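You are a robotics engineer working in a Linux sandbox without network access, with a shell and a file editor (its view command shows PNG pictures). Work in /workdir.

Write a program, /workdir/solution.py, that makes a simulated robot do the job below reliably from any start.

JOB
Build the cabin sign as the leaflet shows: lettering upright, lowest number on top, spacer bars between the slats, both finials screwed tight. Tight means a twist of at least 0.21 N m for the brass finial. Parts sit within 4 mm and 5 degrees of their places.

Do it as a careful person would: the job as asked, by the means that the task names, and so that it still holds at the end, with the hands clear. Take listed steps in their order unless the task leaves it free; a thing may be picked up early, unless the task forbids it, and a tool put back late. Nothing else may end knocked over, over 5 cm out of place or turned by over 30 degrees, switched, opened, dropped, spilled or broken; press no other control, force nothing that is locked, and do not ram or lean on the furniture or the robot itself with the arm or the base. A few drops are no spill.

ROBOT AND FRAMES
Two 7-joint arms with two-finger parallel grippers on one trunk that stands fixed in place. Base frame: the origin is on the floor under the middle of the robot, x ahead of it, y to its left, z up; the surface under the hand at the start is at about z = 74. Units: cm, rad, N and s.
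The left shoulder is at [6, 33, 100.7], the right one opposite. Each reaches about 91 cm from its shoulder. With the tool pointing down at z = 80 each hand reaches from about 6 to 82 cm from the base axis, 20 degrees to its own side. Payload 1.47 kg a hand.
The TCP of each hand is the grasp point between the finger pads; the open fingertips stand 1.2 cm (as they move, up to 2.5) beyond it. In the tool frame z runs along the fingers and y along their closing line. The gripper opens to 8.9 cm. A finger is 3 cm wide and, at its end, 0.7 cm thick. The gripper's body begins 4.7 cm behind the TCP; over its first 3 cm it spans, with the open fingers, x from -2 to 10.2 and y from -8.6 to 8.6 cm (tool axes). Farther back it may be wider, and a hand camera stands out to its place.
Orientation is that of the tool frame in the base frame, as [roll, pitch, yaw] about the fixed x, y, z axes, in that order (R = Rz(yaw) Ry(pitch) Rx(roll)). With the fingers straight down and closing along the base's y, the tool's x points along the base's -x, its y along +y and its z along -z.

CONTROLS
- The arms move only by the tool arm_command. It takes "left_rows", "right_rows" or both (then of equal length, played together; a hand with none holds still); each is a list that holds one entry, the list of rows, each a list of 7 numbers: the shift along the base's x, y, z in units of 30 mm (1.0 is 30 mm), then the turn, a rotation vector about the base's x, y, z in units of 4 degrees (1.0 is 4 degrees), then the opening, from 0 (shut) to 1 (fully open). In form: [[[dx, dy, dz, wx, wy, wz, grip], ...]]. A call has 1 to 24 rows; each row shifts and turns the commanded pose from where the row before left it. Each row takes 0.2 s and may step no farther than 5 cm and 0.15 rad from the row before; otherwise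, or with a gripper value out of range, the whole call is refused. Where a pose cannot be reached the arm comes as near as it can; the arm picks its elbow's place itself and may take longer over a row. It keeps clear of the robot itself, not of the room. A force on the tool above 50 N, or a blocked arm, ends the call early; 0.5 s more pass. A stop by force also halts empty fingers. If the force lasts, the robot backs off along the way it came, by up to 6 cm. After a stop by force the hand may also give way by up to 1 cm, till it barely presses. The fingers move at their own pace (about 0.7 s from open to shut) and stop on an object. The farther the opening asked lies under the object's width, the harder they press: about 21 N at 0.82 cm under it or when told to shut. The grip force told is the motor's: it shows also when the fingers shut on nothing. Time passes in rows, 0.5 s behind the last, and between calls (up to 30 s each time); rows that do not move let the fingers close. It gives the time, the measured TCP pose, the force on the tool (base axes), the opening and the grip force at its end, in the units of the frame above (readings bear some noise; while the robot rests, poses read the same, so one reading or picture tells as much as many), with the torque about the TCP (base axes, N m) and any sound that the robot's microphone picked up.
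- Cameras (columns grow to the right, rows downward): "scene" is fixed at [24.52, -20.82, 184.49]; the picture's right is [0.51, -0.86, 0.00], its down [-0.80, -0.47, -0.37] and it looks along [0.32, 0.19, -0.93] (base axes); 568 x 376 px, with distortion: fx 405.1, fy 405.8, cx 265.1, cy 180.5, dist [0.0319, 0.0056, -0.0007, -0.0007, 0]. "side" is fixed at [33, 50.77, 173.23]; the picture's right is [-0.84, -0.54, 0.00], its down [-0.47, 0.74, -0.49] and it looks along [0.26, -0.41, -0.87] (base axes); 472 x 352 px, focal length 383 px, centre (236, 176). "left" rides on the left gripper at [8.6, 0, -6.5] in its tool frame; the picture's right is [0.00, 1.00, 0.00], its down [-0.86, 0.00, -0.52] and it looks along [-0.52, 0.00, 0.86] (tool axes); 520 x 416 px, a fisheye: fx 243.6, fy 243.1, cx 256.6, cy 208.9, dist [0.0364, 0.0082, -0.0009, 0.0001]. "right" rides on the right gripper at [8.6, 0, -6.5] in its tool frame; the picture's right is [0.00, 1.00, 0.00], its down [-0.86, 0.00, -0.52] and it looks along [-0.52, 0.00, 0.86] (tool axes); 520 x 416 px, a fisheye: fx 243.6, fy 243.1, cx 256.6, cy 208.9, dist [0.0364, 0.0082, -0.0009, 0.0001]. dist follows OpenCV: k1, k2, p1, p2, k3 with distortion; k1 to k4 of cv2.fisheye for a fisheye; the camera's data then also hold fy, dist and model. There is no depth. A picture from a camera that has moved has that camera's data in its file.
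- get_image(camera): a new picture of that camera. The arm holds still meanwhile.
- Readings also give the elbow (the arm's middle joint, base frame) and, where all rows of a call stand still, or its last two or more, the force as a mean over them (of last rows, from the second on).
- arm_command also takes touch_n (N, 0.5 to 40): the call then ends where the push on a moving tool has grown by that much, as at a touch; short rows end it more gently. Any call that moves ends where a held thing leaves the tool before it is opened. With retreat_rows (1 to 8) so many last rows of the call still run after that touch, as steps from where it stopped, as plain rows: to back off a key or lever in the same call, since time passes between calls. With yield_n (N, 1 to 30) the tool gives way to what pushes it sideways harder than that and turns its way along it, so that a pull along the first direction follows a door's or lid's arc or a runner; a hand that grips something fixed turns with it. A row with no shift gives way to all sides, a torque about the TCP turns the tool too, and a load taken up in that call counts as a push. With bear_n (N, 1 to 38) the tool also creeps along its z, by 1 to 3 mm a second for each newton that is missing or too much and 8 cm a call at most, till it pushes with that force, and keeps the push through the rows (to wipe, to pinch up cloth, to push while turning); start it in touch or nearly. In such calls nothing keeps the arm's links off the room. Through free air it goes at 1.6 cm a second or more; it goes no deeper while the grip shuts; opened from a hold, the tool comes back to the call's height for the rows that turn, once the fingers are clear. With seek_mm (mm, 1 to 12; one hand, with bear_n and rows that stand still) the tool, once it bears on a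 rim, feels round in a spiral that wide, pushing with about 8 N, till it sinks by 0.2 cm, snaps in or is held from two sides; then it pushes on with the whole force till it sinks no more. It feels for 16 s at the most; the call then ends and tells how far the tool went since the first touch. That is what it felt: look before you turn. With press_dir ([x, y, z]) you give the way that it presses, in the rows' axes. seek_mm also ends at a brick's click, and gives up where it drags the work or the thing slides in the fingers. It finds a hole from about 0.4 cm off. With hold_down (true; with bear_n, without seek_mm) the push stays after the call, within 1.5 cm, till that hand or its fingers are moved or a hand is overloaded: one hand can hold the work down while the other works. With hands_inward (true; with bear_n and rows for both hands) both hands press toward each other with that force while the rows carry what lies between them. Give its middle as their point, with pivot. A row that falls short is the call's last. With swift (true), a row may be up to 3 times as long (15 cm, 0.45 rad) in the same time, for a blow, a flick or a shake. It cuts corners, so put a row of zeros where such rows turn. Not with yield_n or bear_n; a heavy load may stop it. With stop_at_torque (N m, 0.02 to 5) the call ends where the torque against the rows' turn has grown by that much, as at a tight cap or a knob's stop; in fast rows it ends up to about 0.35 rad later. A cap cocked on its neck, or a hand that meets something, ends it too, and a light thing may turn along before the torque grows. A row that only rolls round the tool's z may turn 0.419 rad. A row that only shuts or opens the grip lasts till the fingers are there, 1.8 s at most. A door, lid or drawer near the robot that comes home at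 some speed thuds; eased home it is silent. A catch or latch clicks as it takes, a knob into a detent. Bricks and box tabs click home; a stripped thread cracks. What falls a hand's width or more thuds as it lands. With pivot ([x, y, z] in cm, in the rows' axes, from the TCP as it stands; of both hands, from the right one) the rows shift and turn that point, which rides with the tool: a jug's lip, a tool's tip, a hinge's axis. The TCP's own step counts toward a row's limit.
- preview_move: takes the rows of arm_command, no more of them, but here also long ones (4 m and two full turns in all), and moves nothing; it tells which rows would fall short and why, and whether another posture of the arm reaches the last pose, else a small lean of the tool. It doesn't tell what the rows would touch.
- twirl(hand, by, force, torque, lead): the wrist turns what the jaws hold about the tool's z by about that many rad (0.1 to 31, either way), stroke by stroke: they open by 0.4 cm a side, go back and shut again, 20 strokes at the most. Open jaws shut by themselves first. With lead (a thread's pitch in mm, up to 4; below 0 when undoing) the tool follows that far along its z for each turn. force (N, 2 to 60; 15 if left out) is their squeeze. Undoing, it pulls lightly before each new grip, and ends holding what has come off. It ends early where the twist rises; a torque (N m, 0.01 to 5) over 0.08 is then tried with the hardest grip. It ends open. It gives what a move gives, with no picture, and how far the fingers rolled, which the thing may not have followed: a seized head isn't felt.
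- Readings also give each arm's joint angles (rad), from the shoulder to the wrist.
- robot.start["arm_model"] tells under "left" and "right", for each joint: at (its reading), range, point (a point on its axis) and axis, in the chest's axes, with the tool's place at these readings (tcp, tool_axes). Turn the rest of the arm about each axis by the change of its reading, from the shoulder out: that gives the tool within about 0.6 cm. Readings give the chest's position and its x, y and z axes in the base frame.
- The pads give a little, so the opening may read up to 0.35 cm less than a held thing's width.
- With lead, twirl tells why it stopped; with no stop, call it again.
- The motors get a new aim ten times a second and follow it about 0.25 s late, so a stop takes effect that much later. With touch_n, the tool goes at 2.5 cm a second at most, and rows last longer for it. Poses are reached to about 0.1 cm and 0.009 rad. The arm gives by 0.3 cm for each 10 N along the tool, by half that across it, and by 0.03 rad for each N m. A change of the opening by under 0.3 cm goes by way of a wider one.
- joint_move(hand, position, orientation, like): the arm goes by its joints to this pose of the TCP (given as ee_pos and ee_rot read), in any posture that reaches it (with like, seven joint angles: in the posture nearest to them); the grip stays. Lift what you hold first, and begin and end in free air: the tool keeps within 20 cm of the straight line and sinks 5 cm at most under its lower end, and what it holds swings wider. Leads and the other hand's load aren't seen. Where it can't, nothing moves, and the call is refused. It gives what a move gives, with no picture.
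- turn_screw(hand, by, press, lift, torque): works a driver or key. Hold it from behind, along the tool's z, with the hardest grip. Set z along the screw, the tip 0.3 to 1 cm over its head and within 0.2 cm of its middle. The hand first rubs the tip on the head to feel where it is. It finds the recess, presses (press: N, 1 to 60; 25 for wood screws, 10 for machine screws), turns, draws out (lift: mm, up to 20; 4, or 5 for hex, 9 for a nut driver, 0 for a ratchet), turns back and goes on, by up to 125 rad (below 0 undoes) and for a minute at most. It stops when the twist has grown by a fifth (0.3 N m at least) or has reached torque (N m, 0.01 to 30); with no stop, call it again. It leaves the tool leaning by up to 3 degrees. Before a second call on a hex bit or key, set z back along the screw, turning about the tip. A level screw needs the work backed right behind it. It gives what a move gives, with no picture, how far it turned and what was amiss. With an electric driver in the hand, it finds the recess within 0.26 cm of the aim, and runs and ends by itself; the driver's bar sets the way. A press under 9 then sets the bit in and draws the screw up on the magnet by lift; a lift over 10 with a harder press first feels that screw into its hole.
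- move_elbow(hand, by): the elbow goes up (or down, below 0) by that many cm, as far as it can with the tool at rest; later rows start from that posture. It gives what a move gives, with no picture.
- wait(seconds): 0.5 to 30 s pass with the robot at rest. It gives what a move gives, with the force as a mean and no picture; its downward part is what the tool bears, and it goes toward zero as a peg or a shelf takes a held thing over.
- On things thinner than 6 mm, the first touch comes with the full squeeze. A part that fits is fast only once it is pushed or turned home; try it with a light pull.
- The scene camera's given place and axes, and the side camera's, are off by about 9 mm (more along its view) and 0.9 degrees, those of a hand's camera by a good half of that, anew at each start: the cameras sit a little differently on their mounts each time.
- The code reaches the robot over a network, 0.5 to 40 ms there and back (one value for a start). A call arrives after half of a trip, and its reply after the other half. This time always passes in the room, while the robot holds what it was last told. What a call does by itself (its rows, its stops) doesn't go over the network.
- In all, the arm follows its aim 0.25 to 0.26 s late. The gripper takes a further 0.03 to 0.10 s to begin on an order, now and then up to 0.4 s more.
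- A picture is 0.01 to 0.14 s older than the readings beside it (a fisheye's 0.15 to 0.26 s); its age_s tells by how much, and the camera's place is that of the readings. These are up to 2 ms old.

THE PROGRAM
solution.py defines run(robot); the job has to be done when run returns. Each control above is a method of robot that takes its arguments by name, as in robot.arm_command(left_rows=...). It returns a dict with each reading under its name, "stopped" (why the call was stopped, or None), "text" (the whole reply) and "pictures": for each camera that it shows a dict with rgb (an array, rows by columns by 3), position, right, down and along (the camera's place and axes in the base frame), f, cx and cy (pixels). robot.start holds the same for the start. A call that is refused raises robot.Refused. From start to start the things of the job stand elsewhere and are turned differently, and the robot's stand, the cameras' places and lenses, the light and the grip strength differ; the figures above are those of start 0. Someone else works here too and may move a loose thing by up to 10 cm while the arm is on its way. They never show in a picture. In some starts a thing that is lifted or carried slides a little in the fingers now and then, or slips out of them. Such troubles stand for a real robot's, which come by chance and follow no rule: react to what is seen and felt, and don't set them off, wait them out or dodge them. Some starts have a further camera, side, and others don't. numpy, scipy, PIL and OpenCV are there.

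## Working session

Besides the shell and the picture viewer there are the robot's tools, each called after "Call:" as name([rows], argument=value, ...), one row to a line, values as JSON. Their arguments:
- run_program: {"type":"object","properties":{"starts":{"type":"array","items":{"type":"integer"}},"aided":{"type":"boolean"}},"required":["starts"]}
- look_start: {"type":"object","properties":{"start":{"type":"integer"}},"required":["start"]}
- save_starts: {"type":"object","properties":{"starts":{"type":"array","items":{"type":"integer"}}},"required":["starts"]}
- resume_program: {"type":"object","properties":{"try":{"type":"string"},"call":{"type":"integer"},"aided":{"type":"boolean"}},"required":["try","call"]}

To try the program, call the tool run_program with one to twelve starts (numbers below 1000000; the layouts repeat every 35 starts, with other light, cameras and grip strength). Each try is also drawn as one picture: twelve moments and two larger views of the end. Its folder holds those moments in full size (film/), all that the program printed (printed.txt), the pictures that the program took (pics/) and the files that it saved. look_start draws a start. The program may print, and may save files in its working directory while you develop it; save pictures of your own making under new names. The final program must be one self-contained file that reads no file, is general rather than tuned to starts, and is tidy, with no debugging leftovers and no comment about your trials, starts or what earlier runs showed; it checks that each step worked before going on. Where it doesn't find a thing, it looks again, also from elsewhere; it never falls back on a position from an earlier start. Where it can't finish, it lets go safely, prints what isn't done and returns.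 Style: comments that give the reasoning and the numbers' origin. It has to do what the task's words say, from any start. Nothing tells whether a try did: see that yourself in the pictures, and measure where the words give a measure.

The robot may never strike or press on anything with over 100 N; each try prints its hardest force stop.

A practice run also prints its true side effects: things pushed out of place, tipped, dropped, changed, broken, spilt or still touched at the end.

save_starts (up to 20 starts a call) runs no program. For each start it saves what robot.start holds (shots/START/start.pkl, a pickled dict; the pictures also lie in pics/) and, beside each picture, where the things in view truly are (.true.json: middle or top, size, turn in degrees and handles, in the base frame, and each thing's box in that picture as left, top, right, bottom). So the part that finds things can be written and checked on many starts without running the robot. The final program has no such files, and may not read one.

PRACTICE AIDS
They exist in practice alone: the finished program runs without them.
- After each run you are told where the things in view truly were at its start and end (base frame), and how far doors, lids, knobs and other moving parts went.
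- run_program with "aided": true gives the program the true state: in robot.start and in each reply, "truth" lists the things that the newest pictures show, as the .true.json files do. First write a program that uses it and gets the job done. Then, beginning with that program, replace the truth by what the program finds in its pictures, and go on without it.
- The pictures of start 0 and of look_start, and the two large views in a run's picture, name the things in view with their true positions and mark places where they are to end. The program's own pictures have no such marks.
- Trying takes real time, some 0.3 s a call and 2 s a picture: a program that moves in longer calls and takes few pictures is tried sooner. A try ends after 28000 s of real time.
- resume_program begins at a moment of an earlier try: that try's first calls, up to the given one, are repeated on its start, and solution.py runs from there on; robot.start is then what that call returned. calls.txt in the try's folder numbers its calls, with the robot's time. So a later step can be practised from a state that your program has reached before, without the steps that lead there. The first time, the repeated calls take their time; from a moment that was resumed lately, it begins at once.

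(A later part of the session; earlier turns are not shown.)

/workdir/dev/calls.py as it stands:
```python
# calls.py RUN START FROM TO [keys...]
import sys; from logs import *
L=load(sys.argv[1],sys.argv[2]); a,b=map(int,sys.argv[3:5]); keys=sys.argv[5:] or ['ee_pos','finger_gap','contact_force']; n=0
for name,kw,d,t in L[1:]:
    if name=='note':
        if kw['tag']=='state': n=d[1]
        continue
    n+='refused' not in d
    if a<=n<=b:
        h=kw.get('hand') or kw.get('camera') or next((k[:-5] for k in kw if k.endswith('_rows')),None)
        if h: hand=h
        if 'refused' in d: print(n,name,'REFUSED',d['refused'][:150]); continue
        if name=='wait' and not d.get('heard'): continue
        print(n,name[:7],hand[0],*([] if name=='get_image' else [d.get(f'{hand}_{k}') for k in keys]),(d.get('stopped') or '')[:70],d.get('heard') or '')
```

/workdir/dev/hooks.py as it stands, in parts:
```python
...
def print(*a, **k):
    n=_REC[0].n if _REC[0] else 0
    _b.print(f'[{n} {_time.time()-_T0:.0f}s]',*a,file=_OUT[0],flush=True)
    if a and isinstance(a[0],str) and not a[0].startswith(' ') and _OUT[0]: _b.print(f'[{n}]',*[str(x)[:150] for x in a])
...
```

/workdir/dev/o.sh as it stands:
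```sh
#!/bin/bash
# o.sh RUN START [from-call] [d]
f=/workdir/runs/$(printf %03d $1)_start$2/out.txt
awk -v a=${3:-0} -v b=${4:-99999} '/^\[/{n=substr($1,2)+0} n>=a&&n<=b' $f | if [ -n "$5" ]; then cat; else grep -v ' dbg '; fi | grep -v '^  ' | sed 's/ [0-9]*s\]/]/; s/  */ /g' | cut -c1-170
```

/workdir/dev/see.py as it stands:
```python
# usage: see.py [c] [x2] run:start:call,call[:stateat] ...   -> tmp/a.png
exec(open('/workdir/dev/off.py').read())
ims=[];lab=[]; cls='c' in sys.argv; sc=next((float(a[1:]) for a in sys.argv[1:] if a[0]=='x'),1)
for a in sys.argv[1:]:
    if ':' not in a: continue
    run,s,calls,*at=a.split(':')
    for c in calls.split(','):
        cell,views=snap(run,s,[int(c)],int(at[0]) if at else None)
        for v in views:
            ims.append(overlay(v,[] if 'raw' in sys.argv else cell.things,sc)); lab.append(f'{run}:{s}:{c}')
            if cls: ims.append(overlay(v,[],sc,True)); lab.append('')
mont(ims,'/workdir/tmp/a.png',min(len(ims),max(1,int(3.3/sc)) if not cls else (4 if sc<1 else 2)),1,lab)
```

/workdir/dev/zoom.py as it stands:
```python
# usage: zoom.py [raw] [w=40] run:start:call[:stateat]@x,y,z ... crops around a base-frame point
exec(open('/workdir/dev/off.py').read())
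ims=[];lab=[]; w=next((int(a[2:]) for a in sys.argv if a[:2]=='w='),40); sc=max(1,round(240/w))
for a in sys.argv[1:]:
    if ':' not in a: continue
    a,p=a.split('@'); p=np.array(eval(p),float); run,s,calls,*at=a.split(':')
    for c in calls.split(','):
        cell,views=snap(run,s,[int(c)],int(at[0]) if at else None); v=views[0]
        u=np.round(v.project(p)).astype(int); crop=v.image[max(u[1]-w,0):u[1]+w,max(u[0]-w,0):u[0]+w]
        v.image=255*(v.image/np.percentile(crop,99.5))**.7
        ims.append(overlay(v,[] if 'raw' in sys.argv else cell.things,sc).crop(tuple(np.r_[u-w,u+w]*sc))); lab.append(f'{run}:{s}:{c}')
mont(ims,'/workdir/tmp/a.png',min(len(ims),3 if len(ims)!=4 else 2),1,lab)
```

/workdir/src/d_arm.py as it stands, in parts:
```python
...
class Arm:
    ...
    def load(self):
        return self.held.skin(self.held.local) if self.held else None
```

View /workdir/tmp/a.png

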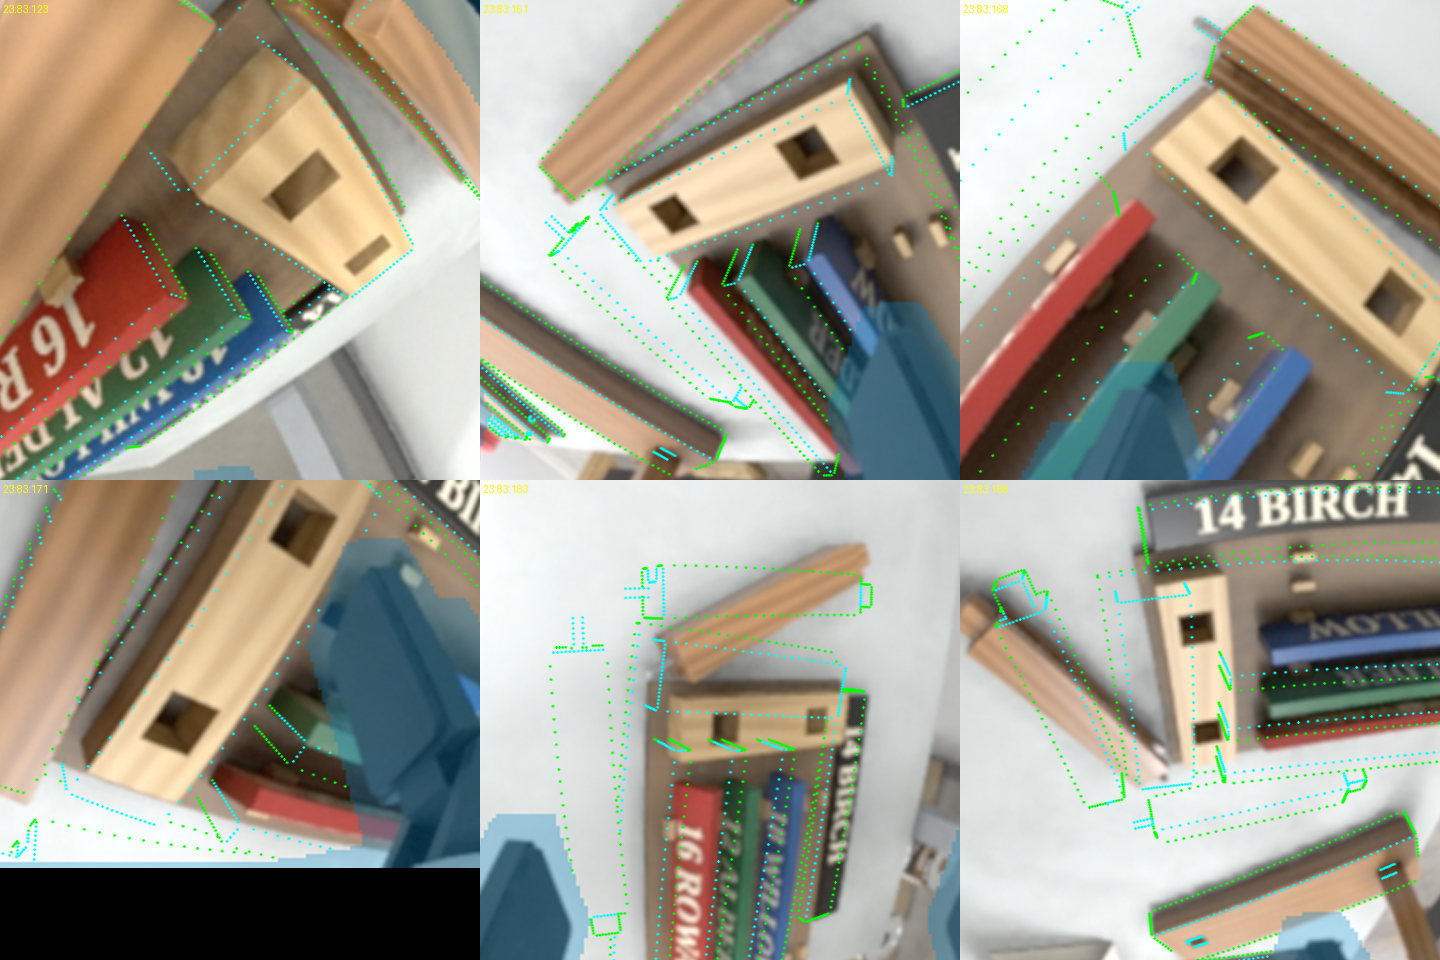

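```bash
cd /workdir && export OMP_NUM_THREADS=1 && cat dev/fake.py dev/truth.py | head -60; python - <<'E'
import pickle,sys; sys.path.insert(0,'dev')
from truth import *
import numpy as np
for s in range(35):
    d=pickle.load(open(f'shots/{s}/start.pkl','rb'))
    b=[t['centre'] for t in TT(s) if 'board' in t['name']] if 'TT' in globals() else None
    print(s,np.round(d['left_ee_pos']).astype(int),np.round(d['right_ee_pos']).astype(int),b and np.round(np.mean(b,0)[:2]),end=' | ' if s%2==0 else '\n')
E
```

```text
# kinematic stand-in for the robot (dev only)
import pickle as _pk
from truth import things as TT
class Fake:
    class Refused(Exception): pass
    def __init__(s,k):
        s.start=_pk.load(open(f'/workdir/shots/{k}/start.pkl','rb')); s.start['truth']=TT(k); s.d=dict(s.start); s.n=0
    def joint_move(s,hand,position,orientation,like):
        s.n+=1; s.d.update({hand+'_ee_pos':position,hand+'_ee_rot':orientation,hand+'_joint angles':like}); return dict(s.d,pictures={})
    def wait(s,seconds): return dict(s.d,pictures={})
    def get_image(s,camera): return dict(s.d,pictures={})
    def arm_command(s,left_rows=None,right_rows=None,**kw):
        for hand,rows in(('left',left_rows),('right',right_rows)):
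            if not rows: continue
            T=pose(s.d[hand+'_ee_pos'],Rotation.from_euler('xyz',s.d[hand+'_ee_rot']).as_matrix()); q=np.array(s.d[hand+'_joint angles'])
            ch=Chain(s.start['arm_model'][hand],pose(s.start['chest position']))
            for r in rows[0]:
                T=pose(T[:3,3]+3*np.array(r[:3]),rot(np.array(r[3:6])*4*DEG)@T[:3,:3]); q=ch.solve(T,q)[0][0]
            s.d.update({hand+'_ee_pos':T[:3,3],hand+'_ee_rot':Rotation.from_matrix(T[:3,:3]).as_euler('xyz'),hand+'_joint angles':q})
        return dict(s.d,pictures={})
import json,glob
def things(s):
    out={}
    for f in glob.glob(f'/workdir/shots/{s}/pics/*.true.json'):
        for t in json.load(open(f))['things']:
            out[(t['name'],tuple(t['centre']) if 'centre' in t else None)]=t
    return sorted(out.values(),key=lambda t:t['name'])
if __name__=='__main__':
    import sys
    for s in sys.argv[1:]:
        print('--',s)
        for t in things(s):
            print('  ',*[v for k,v in t.items() if k!='box'])
0 [ 42  18 105] [ 44 -13  99] None | 1 [ 43  18 107] [ 42 -18 103] None
2 [ 41  22 103] [ 45 -11 105] None | 3 [ 38  11 110] [ 39 -26 110] None
4 [ 40  23 110] [ 42 -19 103] None | 5 [ 33  63 104] [ 43 -16 100] None
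6 [ 41  22 109] [ 45  -9 105] None | 7 [50 20 99] [ 42 -20 104] None
8 [ 44  14 106] [ 42 -19 107] None | 9 [ 41  21 102] [ 43 -17 105] None
10 [ 47  25 100] [ 44 -14 100] None | 11 [ 43  17 106] [ 43 -18 107] None
12 [ 40  24 109] [ 37 -13 108] None | 13 [ 46  28 100] [ 45 -13 100] None
14 [46 31 99] [ 45  -9 103] None | 15 [ 42  19 104] [ 46 -17 104] None
16 [ 38  26 107] [ 45 -12 103] None | 17 [ 49  38 106] [ 38  -7 109] None
18 [ 40  24 108] [ 36 -15 109] None | 19 [ 36  14 109] [ 41 -21 109] None
20 [ 45  12 104] [ 48 -35 103] None | 21 [ 39  24 108] [ 45 -10 105] None
22 [ 48  27 100] [ 43 -18 104] None | 23 [ 40  23 110] [ 45  -9 102] None
24 [ 44  26 101] [ 44 -13 105] None | 25 [ 37  13 109] [ 39 -25 106] None
26 [49 33 99] [ 45  -9 103] None | 27 [ 44  15 101] [ 41 -22 109] None
28 [ 47  26 102] [ 44 -13 105] None | 29 [ 47  25 100] [ 43 -17 108] None
30 [ 46  27 102] [45 -9 99] None | 31 [ 37  14 110] [ 41 -21 102] None
32 [ 42  20 105] [ 42 -18 107] None | 33 [ 44  30 106] [ 39  -3 110] None
34 [ 47  29 102] [ 39  -7 106] None | 
```

```bash
cd /workdir && ls shots/5/pics; python - <<'E'
from PIL import Image
import glob
fs=[f for f in sorted(glob.glob('/workdir/shots/5/pics/*.png')) if 'right' in f or 'side' in f]
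ims=[Image.open(f) for f in fs]+[Image.open('/workdir/runs/023_start40/film/00_0s.png')]
W=sum(i.width for i in ims); o=Image.new('RGB',(W,420)); x=0
for i in ims: o.paste(i,(x,0)); x+=i.width
o.save('/workdir/tmp/a.png')
E
```

```text
000_left.json
000_left.png
000_left.true.json
000_right.json
000_right.png
000_right.true.json
000_scene.json
000_scene.png
000_scene.true.json
000_side.json
000_side.png
000_side.true.json
```

View /workdir/tmp/a.png

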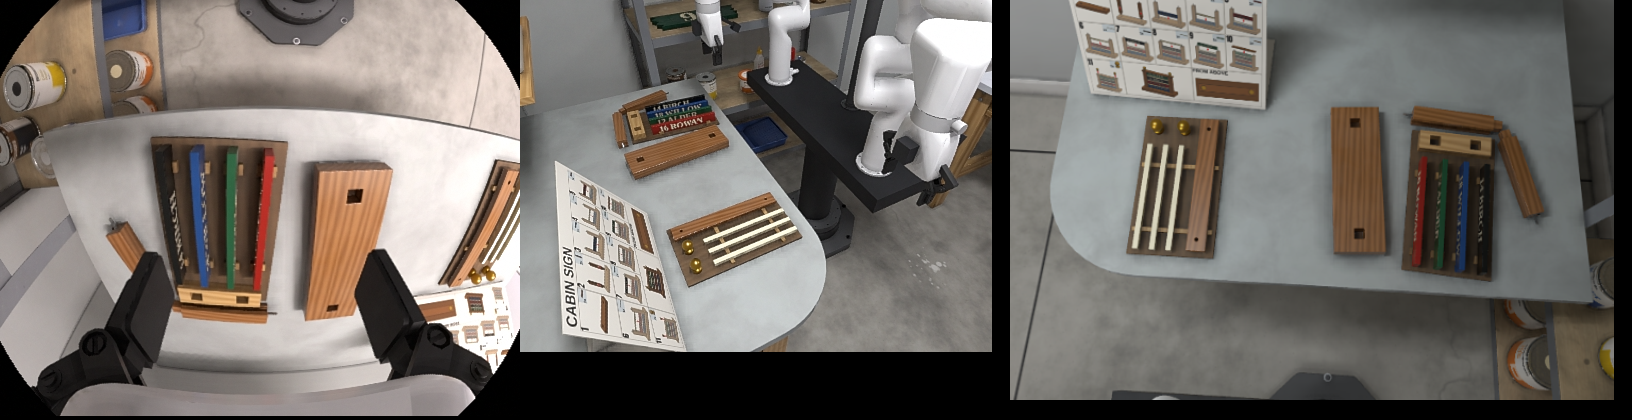

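```bash
cd /workdir && for s in 70 73 61 65; do echo "== $s"; dev/o.sh 23 $s | grep -v 'twist \[' | grep -B5 -A3 'not seen to sit\|of only\|did not get hold\|slipped' | cut -c1-140; done
```

```text
== 70
[513] the finial holds a twist of 0.39 N m
[516] built True [-0. -0.04 0. ] [-0. 0. -0.]
[516] == checkpoint finial
[516] no hand can take the finial to its place
[516] laying the finial on a free spot
[527] the left hand did not get hold of the finial
[542] review finial [69.59 39.4 77.55] True lost
[542] == checkpoint finial
[552] no hand can take the finial to its place
== 73
[525] twirl None 16.057 None [0.76 0.56 0.7 ]
[526] twirl None 15.708 None [0.62 0.52 0.49]
[527] twirl the twist at the wrist rose to the torque asked for 0.716 None [0.71 0.47 0.47]
[539] the finial holds a twist of 0.32 N m
[542] built False [0.59 0.49 0. ] [ 0. -0. -0.]
[542] the finial is not seen to sit in its place
[561] review finial [ 30.53 -19.9 99.75] True lost
[561] == checkpoint finial
[566] twirl the twist at the wrist rose to the torque asked for 0.017 None [ 0.04 -0.01 0.97]
== 61
[451] at 0.3 [0.04 0.07 0.35] [-0.08 -0. 0.37]
[452] entered [ 0.06 0.05 -0.67] [-0.06 -0.02 -0.69] [ 0. -0.9 -1.1] [-0.01 0.03 0.02]
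[455] off [-0.02 -0.04 -0.66] [-0.05 -0.06 -0.71] turn [-0.1 0.12 -0.08] hold [ 0.14 -0.01 2.06] mouths [47.81 17.05] [61.26 -5.31]
[457] seat [-0.8 0.4 -0.1] [-0.07 -0.01 0.03] [-0.01 -0.04 0.01]
[462] built False [-0.19 -0.36 0.03] [-0. 0.16 0.71]
[462] the rail is not seen to sit in its place
[476] review rail [54.49 5.83 96.45] False lost
[476] built True [0.04 0.05 0.06] [-0. 0.07 -0.21]
[476] == checkpoint finial
== 65
[80] entered [ 0.06 0. -0.83] [ 0.7 0.2 -1.7] [0.04 0.04 0.03]
[83] off [ 0.03 -0.05 -0.83] turn [ 0.13 -0.16 -0.39] hold [ 0.11 -0.02 8.92] mouths [49.06 -2.82]
[85] seat [ 0.1 -0.5 1. ] [0. 0.04 0.01] [ 0.09 -0.06 0.08]
[90] built True [ 0.17 -0.04 0.11] [ 0.08 -0.09 -0.18]
[90] == checkpoint post
[108] the right hand did not get hold of the post
[121] review post [ 78.82 -31.89 76.13] False lost
[121] == checkpoint post
[161] off [0.03 0.07 2.38] turn [-0.05 0.64 0.41] hold [0.07 0.04 8.95] mouths [60.86 20.32]
--
[432] entered [ 0.08 -0.05 -0.58] [ 0.03 -0.03 -0.58] [-1.1 -0.2 -0.7] [ 0.02 0.04 -0.01]
[435] off [ 0.04 -0.22 -0.68] [-0. -0.2 -0.68] turn [0.36 0.02 0.11] hold [-0.22 0.04 3.71] mouths [49.57 -1.75] [60.37 19.19]
[437] seat [ 0.4 -0.1 -0.7] [-0.02 0. 0.05] [ 0.01 0.01 -0.04]
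[442] built True [-0.01 -0.01 -0.24] [0. 0.04 0.11]
[442] == checkpoint rail
[451] the rail has slipped out of the fingers
[466] review rail [61.59 33.22 76.2 ] True lost
[466] == checkpoint rail
[492] off [ 0.05 -0.08 1.67] [-0.06 -0.02 1.65] turn [-0.27 0.06 0.26] hold [0.05 0.05 2.69] mouths [49.05 -2.8 ] [60.87 20.35]
--
[534] entered [-0.01 -0.12 -0.39] [-0.8 0.4 0.2] [-0.04 0.03 -0.02]
[538] pull 0.74 [-0.12 -0.27 -3.95]
[543] twirl None 16.232 None [-0.02 -0.41 0.87]
[544] twirl None 15.359 None [-0.02 -0.73 0.81]
[545] twirl the twist at the wrist rose to the torque asked for 1.117 None [ 0.01 -0.78 0.83]
[564] the finial holds a twist of only 0.20 N m
[579] review finial [60.83 20.32 99.81] False lost
[579] == checkpoint finial
[583] twirl the twist at the wrist rose to the torque asked for 0.035 None [0.02 0. 0.97]
--
[658] twirl None 15.882 None [-0.62 0.31 0.88]
[659] twirl None 16.057 None [-0.77 0.32 0.73]
[660] twirl the twist at the wrist rose to the torque asked for 0.716 None [-0.78 0.29 0.76]
[666] the finial holds a twist of 0.33 N m
[669] built False [-0.63 0.13 0. ] [ 0. -0. 0.]
[669] the finial is not seen to sit in its place
[683] review finial [49.04 -2.86 99.75] True lost
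[683] == checkpoint finial
[687] twirl the twist at the wrist rose to the torque asked for 0.297 None [-0.05 0.06 0.91]
```

```bash
cd /workdir && dev/o.sh 23 73 500 528 | cut -c1-150; python dev/calls.py 23 73 515 543 ee_pos ee_rot contact_force moment finger_gap | cut -c1-140 | awk 'NR<14||NR>20'; python dev/calls.py 23 73 563 568 ee_pos ee_rot contact_force moment | cut -c1-140; python dev/zoom.py w=60 23:73:541,542:543@30.5,-19.8,99
```

```text
[509] off [-0.52 -0.52 2.22] turn [0.05 0. 0.01] hold [-0.07 0.01 1.14] mouths [ 30.56 -19.78]
[513] off [0.04 0.09 2.38] turn [ 0.06 -0.02 0.01] hold [-0.01 0.02 1.14] mouths [ 30.57 -19.79]
[514] at 0.3 [0.04 0.1 0.3 ]
[516] entered [ 0.04 -0.01 -0.37] [ 0. -0.4 0.9] [-0.01 0.03 -0.03]
[520] pull 0.91 [ 0.34 0.53 -4.66]
[525] twirl None 16.057 None [0.76 0.56 0.7 ]
[526] twirl None 15.708 None [0.62 0.52 0.49]
[527] twirl the twist at the wrist rose to the torque asked for 0.716 None [0.71 0.47 0.47]
516 arm_com l [30.56, -19.79, 101.45] [-3.142, 0.0, 1.313] [0.0, -0.4, 0.9] [-0.01, 0.03, -0.03] 2.83 stopped in row 10 (left hand): the for
517 arm_com l [30.56, -19.81, 101.44] [-3.142, 0.0, 1.313] [-0.1, -0.3, 3.2] [0.07, 0.06, -0.01] 2.83  
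518 arm_com l [30.58, -19.78, 101.36] [-3.14, 0.002, 2.382] [0.4, 0.0, 2.5] [0.03, -0.11, 0.02] 2.83  
519 arm_com l [30.47, -19.8, 101.36] [3.141, 0.002, 2.382] [0.3, -0.3, -4.1] [0.02, -0.05, 0.05] 2.83  
521 arm_com l [30.5, -19.82, 101.36] [-3.142, 0.002, 2.382] [1.0, -0.1, -1.6] [0.05, 0.02, 0.0] 2.83  
522 arm_com l [30.36, -19.9, 101.36] [3.135, 0.003, 2.39] [3.4, 8.9, 2.9] [0.21, -0.1, -0.03] 2.83  
523 arm_com l [30.33, -19.96, 101.37] [3.136, 0.003, 2.39] [0.1, 0.9, 1.1] [0.01, -0.06, 0.01] 4.49  
524 arm_com l [29.69, -20.51, 100.62] [-3.14, -0.002, 2.393] [2.1, 2.9, 1.5] [0.02, -0.05, 0.05] 4.58  
525 twirl l [30.66, -19.73, 100.38] [3.131, -0.004, 2.023] [-0.2, 0.4, 0.3] [0.0, 0.01, -0.02] 4.15  
526 twirl l [30.52, -19.77, 100.17] [3.131, -0.002, 2.023] [0.7, -0.1, -0.4] [0.04, -0.02, 0.03] 4.15  
527 twirl l [30.61, -19.82, 100.15] [3.136, -0.002, -1.075] [0.2, 0.9, 0.7] [-0.02, -0.03, -0.01] 4.23 the twist at the wrist rose to the to
528 arm_com l [30.62, -19.83, 100.16] [3.136, -0.002, -1.075] [1.0, -1.4, -0.2] [0.06, -0.07, -0.01] 2.72  
529 arm_com l [30.62, -19.83, 100.16] [3.137, -0.002, -1.077] [0.0, 0.6, 0.9] [0.03, 0.01, 0.24] 2.72  
537 arm_com l [30.63, -19.87, 100.15] [3.136, -0.002, -1.153] [0.4, -1.2, 0.0] [-0.01, 0.03, 0.32] 2.78  
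538 arm_com l [30.63, -19.87, 100.15] [3.136, -0.002, -1.164] [0.0, -0.3, -0.2] [0.03, 0.02, 0.01] 4.51  
539 arm_com l [30.5, -19.77, 107.13] [3.136, -0.002, -1.164] [-0.1, 0.0, 0.4] [0.02, 0.0, -0.01] 4.51  
541 get_ima l  
542 get_ima r  
563 joint_m l [30.55, -19.77, 103.95] [-3.14, 0.0, 1.307] [0.5, 0.1, -0.3] [0.03, 0.01, 0.01]  
564 arm_com l [30.53, -19.78, 104.0] [-3.14, 0.0, 1.305] [0.6, 0.4, -0.1] [0.01, -0.03, -0.01]  
565 arm_com l [30.56, -19.81, 100.61] [-3.14, 0.0, 1.305] [-0.4, -0.3, 0.0] [0.01, 0.01, -0.03]  
566 twirl l [30.56, -19.77, 100.63] [-3.141, 0.0, 1.175] [0.6, -0.5, -0.1] [-0.01, -0.01, 0.0] the twist at the wrist rose to the torque ask
567 arm_com l [30.56, -19.77, 100.63] [-3.141, 0.0, 1.175] [0.1, 0.1, -0.5] [-0.03, -0.01, 0.0]  
568 arm_com l [30.56, -19.77, 100.63] [-3.141, 0.0, 1.173] [-0.4, 0.3, 0.4] [-0.02, 0.02, 0.18]  
```

View /workdir/tmp/a.png

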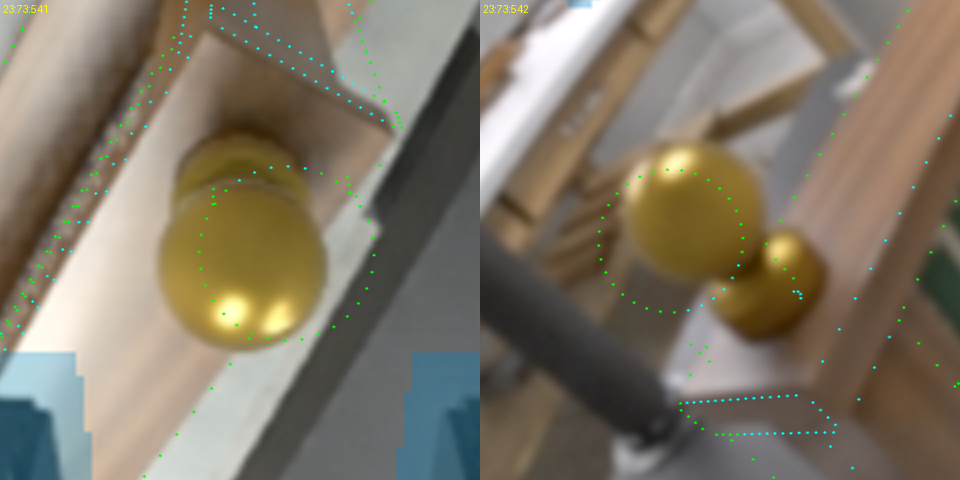

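```bash
cd /workdir && python dev/calls.py 23 65 534 564 ee_pos contact_force moment finger_gap | cut -c1-110 | awk 'NR<16||NR>26'; dev/o.sh 23 65 596 656 | cut -c1-130;  python dev/calls.py 23 65 649 661 ee_pos contact_force moment finger_gap | cut -c1-110;  dev/o.sh 23 73 | grep ' off .*mouths.*\] \[' | sed 's/ off.*mouths//' | awk 'NR%3==0' | tr '\n' ' '
```

```text
534 arm_com l [61.07, 20.19, 101.45] [-0.8, 0.4, 0.2] [-0.04, 0.03, -0.02] 2.87 stopped in row 10 (left hand):
535 arm_com l [61.07, 20.19, 101.45] [-1.4, 0.4, 2.7] [-0.03, 0.07, 0.01] 2.87  
536 arm_com l [61.02, 20.1, 101.35] [0.7, 0.0, 4.0] [-0.07, -0.06, 0.05] 2.87  
537 arm_com l [60.99, 20.13, 101.36] [-0.4, 0.2, -4.7] [-0.02, 0.0, 0.01] 2.87  
539 arm_com l [61.06, 20.15, 101.33] [-0.2, 0.6, 0.6] [0.0, 0.0, 0.02] 2.87  
540 arm_com l [60.69, 21.01, 101.36] [-1.1, -1.3, 0.6] [-0.25, 0.01, -0.01] 2.87  
541 arm_com l [60.72, 21.12, 101.35] [-0.3, 0.4, -0.7] [-0.01, -0.01, -0.01] 4.49  
542 arm_com l [60.84, 21.05, 100.63] [0.3, -0.6, 0.2] [-0.01, 0.03, -0.01] 4.49  
543 twirl l [60.82, 20.68, 100.56] [-0.4, 0.2, -0.1] [-0.04, 0.01, 0.02] 4.18  
544 twirl l [60.82, 20.36, 100.5] [0.2, 0.0, 0.8] [-0.01, -0.02, 0.04] 4.18  
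545 twirl l [60.85, 20.31, 100.52] [0.4, -0.2, 0.1] [-0.02, 0.02, -0.01] 4.22 the twist at the wrist rose to t
546 arm_com l [60.85, 20.32, 100.53] [-0.2, 0.5, 0.2] [-0.02, -0.02, -0.01] 2.85  
547 arm_com l [60.85, 20.3, 100.52] [0.3, -0.4, 0.4] [0.01, 0.01, 0.03] 2.85  
548 arm_com l [60.85, 20.28, 100.52] [-0.1, -0.7, 0.3] [0.03, -0.03, 0.06] 2.85  
549 arm_com l [60.85, 20.27, 100.52] [0.2, -1.2, 0.4] [-0.01, 0.0, 0.1] 2.85  
561 arm_com l [60.9, 20.38, 100.5] [-0.2, -0.4, 0.1] [-0.01, 0.03, 0.19] 2.85  
562 arm_com l [60.9, 20.38, 100.5] [-0.6, 0.7, 1.9] [0.01, 0.03, 0.18] 2.85  
563 arm_com l [60.91, 20.35, 100.48] [-1.1, -0.4, -0.3] [-0.01, 0.01, -0.02] 4.47  
564 arm_com l [60.83, 20.33, 107.44] [-0.4, -0.6, -1.1] [0.03, 0.0, -0.03] 4.47  
[596] built True [-0.03 -0.03 -0. ] [-0. 0. -0.]
[596] == checkpoint finial
[614] off [ 0.6 -0.18 2.2 ] turn [-0.14 0.19 -0.07] hold [ 0.02 -0.03 1.17] mouths [49.11 -2.94]
[618] off [ 0.05 -0.06 2.39] turn [ 0.05 -0.27 -0.09] hold [-0. -0.02 1.17] mouths [49.08 -2.93]
[619] at 0.3 [ 0.07 -0.04 0.3 ]
[621] entered [-0.01 -0.01 0.22] [-0.2 0.4 -0.1] [0.01 0. 0.01]
[621] the finial did not go in; trying again
[625] off [-0.04 0.05 2.47] turn [-0.03 0.16 -0.11] hold [-0.19 0.01 1.39] mouths [49.12 -2.93]
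[626] at 0.3 [-0.04 0.09 0.24]
[628] entered [-0.03 0.07 0. ] [0.1 0.6 0.6] [-0.01 0.03 -0.01]
[628] the finial did not go in; trying again
[632] off [-0.05 -0.13 2.36] turn [ 0.01 0.17 -0.16] hold [-0.19 -0.02 1.39] mouths [49.11 -2.94]
[633] at 0.3 [0.06 0.13 0.35]
[635] entered [-0. 0.16 0.01] [-0.4 0.6 -0.1] [0.01 0.01 0. ]
[635] the finial did not go in; trying again
[639] off [0.03 0.08 2.37] turn [ 0.15 -0.3 0.33] hold [-0.2 -0.01 1.4 ] mouths [49.08 -2.93]
[640] at 0.3 [ 0.02 -0.17 0.33]
[642] entered [ 0.06 -0.18 -0.02] [-1.1 0.6 0.8] [-0.01 0.03 0.02]
[642] the finial did not go in; trying again
[646] off [-0.01 -0.05 2.45] turn [ 0.07 -0.29 -0.14] hold [-0.19 0.03 1.39] mouths [49.11 -2.94]
[647] at 0.3 [0.13 0.06 0.33]
[649] entered [ 0.09 0.12 -0.39] [-0.3 0.7 0.7] [ 0.01 -0.07 -0.02]
[653] pull 0.65 [-0.36 0.1 -4.18]
649 arm_com l [49.21, -2.67, 101.7] [-0.3, 0.7, 0.7] [0.01, -0.07, -0.02] 2.74 stopped in row 10 (left hand): 
650 arm_com l [49.23, -2.68, 101.7] [0.8, 1.0, 2.8] [0.05, -0.07, 0.01] 2.74  
651 arm_com l [49.08, -2.85, 101.58] [0.8, -0.5, 2.6] [0.01, 0.03, 0.01] 2.74  
652 arm_com l [49.17, -2.83, 101.64] [-0.4, 0.2, -4.4] [-0.03, 0.09, 0.0] 2.74  
654 arm_com l [49.09, -2.84, 101.6] [-0.2, 0.4, 1.9] [0.01, 0.0, -0.01] 2.74  
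655 arm_com l [49.52, -3.03, 101.62] [-0.6, 1.4, 4.0] [0.07, 0.06, 0.03] 2.74  
656 arm_com l [49.52, -3.02, 101.5] [-0.6, -0.5, 1.1] [0.0, 0.0, -0.03] 4.52  
657 arm_com l [49.86, -3.14, 100.75] [0.0, 0.3, 0.4] [0.02, -0.01, 0.01] 4.52  
658 twirl l [49.18, -2.77, 100.58] [0.2, 0.5, -0.3] [0.05, -0.01, 0.01] 4.05  
659 twirl l [49.03, -2.76, 100.43] [-0.9, -0.6, -0.4] [0.0, 0.01, -0.01] 4.17  
660 twirl l [49.02, -2.79, 100.46] [0.2, -0.6, -0.9] [-0.01, -0.02, -0.01] 4.18 the twist at the wrist rose to
661 arm_com l [49.02, -2.79, 100.47] [-0.7, 0.2, 0.2] [-0.06, -0.02, 0.02] 2.82  
[185] [34.02 4.81] [ 30.7 -18.72] [222] [34.05 4.78] [ 30.84 -18.86] [258] [34.03 4.75] [ 30.86 -18.7 ] [295] [33.97 4.77] [ 30.84 -18.76] [328] [33.92 4.76] [ 30.74 -18.63] [360] [33.94 4.76] [ 30.8 -18.64] [392] [34.08 4.75] [ 30.76 -18.57] [427] [34.12 5.92] [ 29.61 -20.79] 
```

```bash
cd /workdir && for s in 70 73 61 65; do echo "== $s"; dev/o.sh 23 $s | tr -d '[]' | awk '$2=="twist"{printf "%s ",$5} $2=="twirl"&&$3!="None"{printf "(z %s) ",$NF} /holds a twist/{print ""}'; done
```

```text
== 70
(z 0.69) 0.03 0.01 0.05 0.17 0.39 
(z 0.79) 0.22 0.22 0.23 0.23 0.24 0.25 0.26 0.23 0.23 0.24 0.26 0.28 0.23 0.27 0.26 0.26 
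== 73
(z 0.63) 0.06 0.16 0.23 0.21 0.18 0.27 0.22 0.22 0.22 0.15 0.27 0.26 0.22 0.2 0.23 0.29 
(z 0.47) 0.24 0.19 0.22 0.22 0.28 0.29 0.3 0.19 0.32 
(z 0.97) 0.18 0.18 0.2 0.21 0.27 0.27 0.19 0.18 0.14 0.23 0.25 0.24 0.26 0.26 0.28 0.25 
== 61
(z 0.62) 0.07 0.13 0.24 0.3 0.3 0.22 0.31 
(z 0.64) 0.2 0.21 0.26 0.28 0.2 0.3 0.27 0.34 
== 65
(z 0.83) 0.03 0.06 0.1 0.18 0.2 0.15 0.18 0.19 0.18 0.19 0.19 0.2 0.19 0.15 0.19 0.18 
(z 0.97) 0.04 0.03 0.11 0.11 0.27 0.34 
(z 0.76) 0.27 0.29 0.33 
(z 0.91) 0.2 0.29 0.26 0.27 0.28 0.32 
```

```bash
cd /workdir && export OMP_NUM_THREADS=1; dev/o.sh 23 73 392 440 d | grep -v text | cut -c1-150 | grep -A1 'post\|off\|built' | grep -v '^--' | head -60; python dev/see.py x1.5 23:73:426,427:428
```

```text
[392] dbg track post [45.98 0.59 0.69]
[392] dbg -> [45.98 0.59 0.69] [0.08 0. ]
[392] dbg track post [43.16 0.57 0.67]
[392] dbg -> [43.16 0.57 0.67] [0.05 0. ]
[392] off [-0. -0.08 -0.61] [ 0.05 -0.08 -0.66] turn [-0.12 0.13 0.13] hold [0.27 0.03 2.47] mouths [34.08 4.75] [ 30.76 -18.57]
[394] seat [-1.2 0.3 0.7] [-0.04 0. 0.03] [ 0.04 -0.05 -0.01]
[399] dbg track post [51.65 0.6 0.63]
[399] dbg -> [51.65 0.6 0.63] [0.04 0. ]
[399] dbg track post [89.72 0.59 0.68]
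[399] dbg -> [89.72 0.59 0.68] [0.01 0. ]
[399] built True [ 0.03 0.01 -0.06] [0. 0.13 0.09]
[399] dbg track green [66.43 0.78 0.5 ]
[418] dbg track post [64.19 0.68 0.69]
[418] dbg -> [64.19 0.68 0.69] [0.12 0. ]
[418] dbg track post [44.66 0.53 0.5 ]
[418] dbg -> [44.66 0.53 0.5 ] [0.05 0. ]
[418] off [ 0.2 -0.09 2.19] [-0.03 -0.06 2.18] turn [-0.31 -0.02 -0.5 ] hold [0.02 0. 2.11] mouths [34.1 5.96] [ 30.55 -19.87]
[422] dbg track rail [130.3 0.74 0.78]
[422] dbg track post [49.73 0.7 0.72]
[422] dbg -> [49.73 0.7 0.72] [0.06 0. ]
[422] dbg track post [32.5 0.53 0.56]
[422] dbg -> [32.5 0.53 0.56] [0.07 0. ]
[422] off [-0.08 0.01 0.69] [-0.01 0. 0.62] turn [ 0.22 -0.16 0.16] hold [0.05 0.01 2.06] mouths [34.1 5.97] [ 30.51 -19.91]
[423] at 0.3 [ 0.05 -0.06 0.37] [ 0.14 -0.07 0.33]
[427] dbg track post [40.02 0.69 0.67]
[427] dbg -> [40.02 0.69 0.67] [0.02 0. ]
[427] dbg track post [22.91 0.58 0.71]
[427] dbg -> [22.91 0.58 0.71] [1.18 0. ]
[427] off [-0.02 0.58 -0.7 ] [ 0.83 0.45 -0.8 ] turn [ 0.16 -0.21 1.8 ] hold [ 0.06 -0. 2.07] mouths [34.12 5.92] [ 29.61 -20.79]
[429] seat [-0.8 0.3 0.1] [ 0.03 -0.01 0.04] [0.08 0.01 0.13]
[434] dbg track post [35.47 0.67 0.5 ]
[434] dbg -> [35.47 0.67 0.5 ] [0.08 0. ]
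[434] dbg track post [17.35 0.48 0.5 ]
[434] dbg -> [17.35 0.48 0.5 ] [0.59 0. ]
[434] built True [0.31 0.18 0.03] [-0.01 -0.1 1.39]
[434] dbg track rail [132.62 0.68 0.7 ]
```

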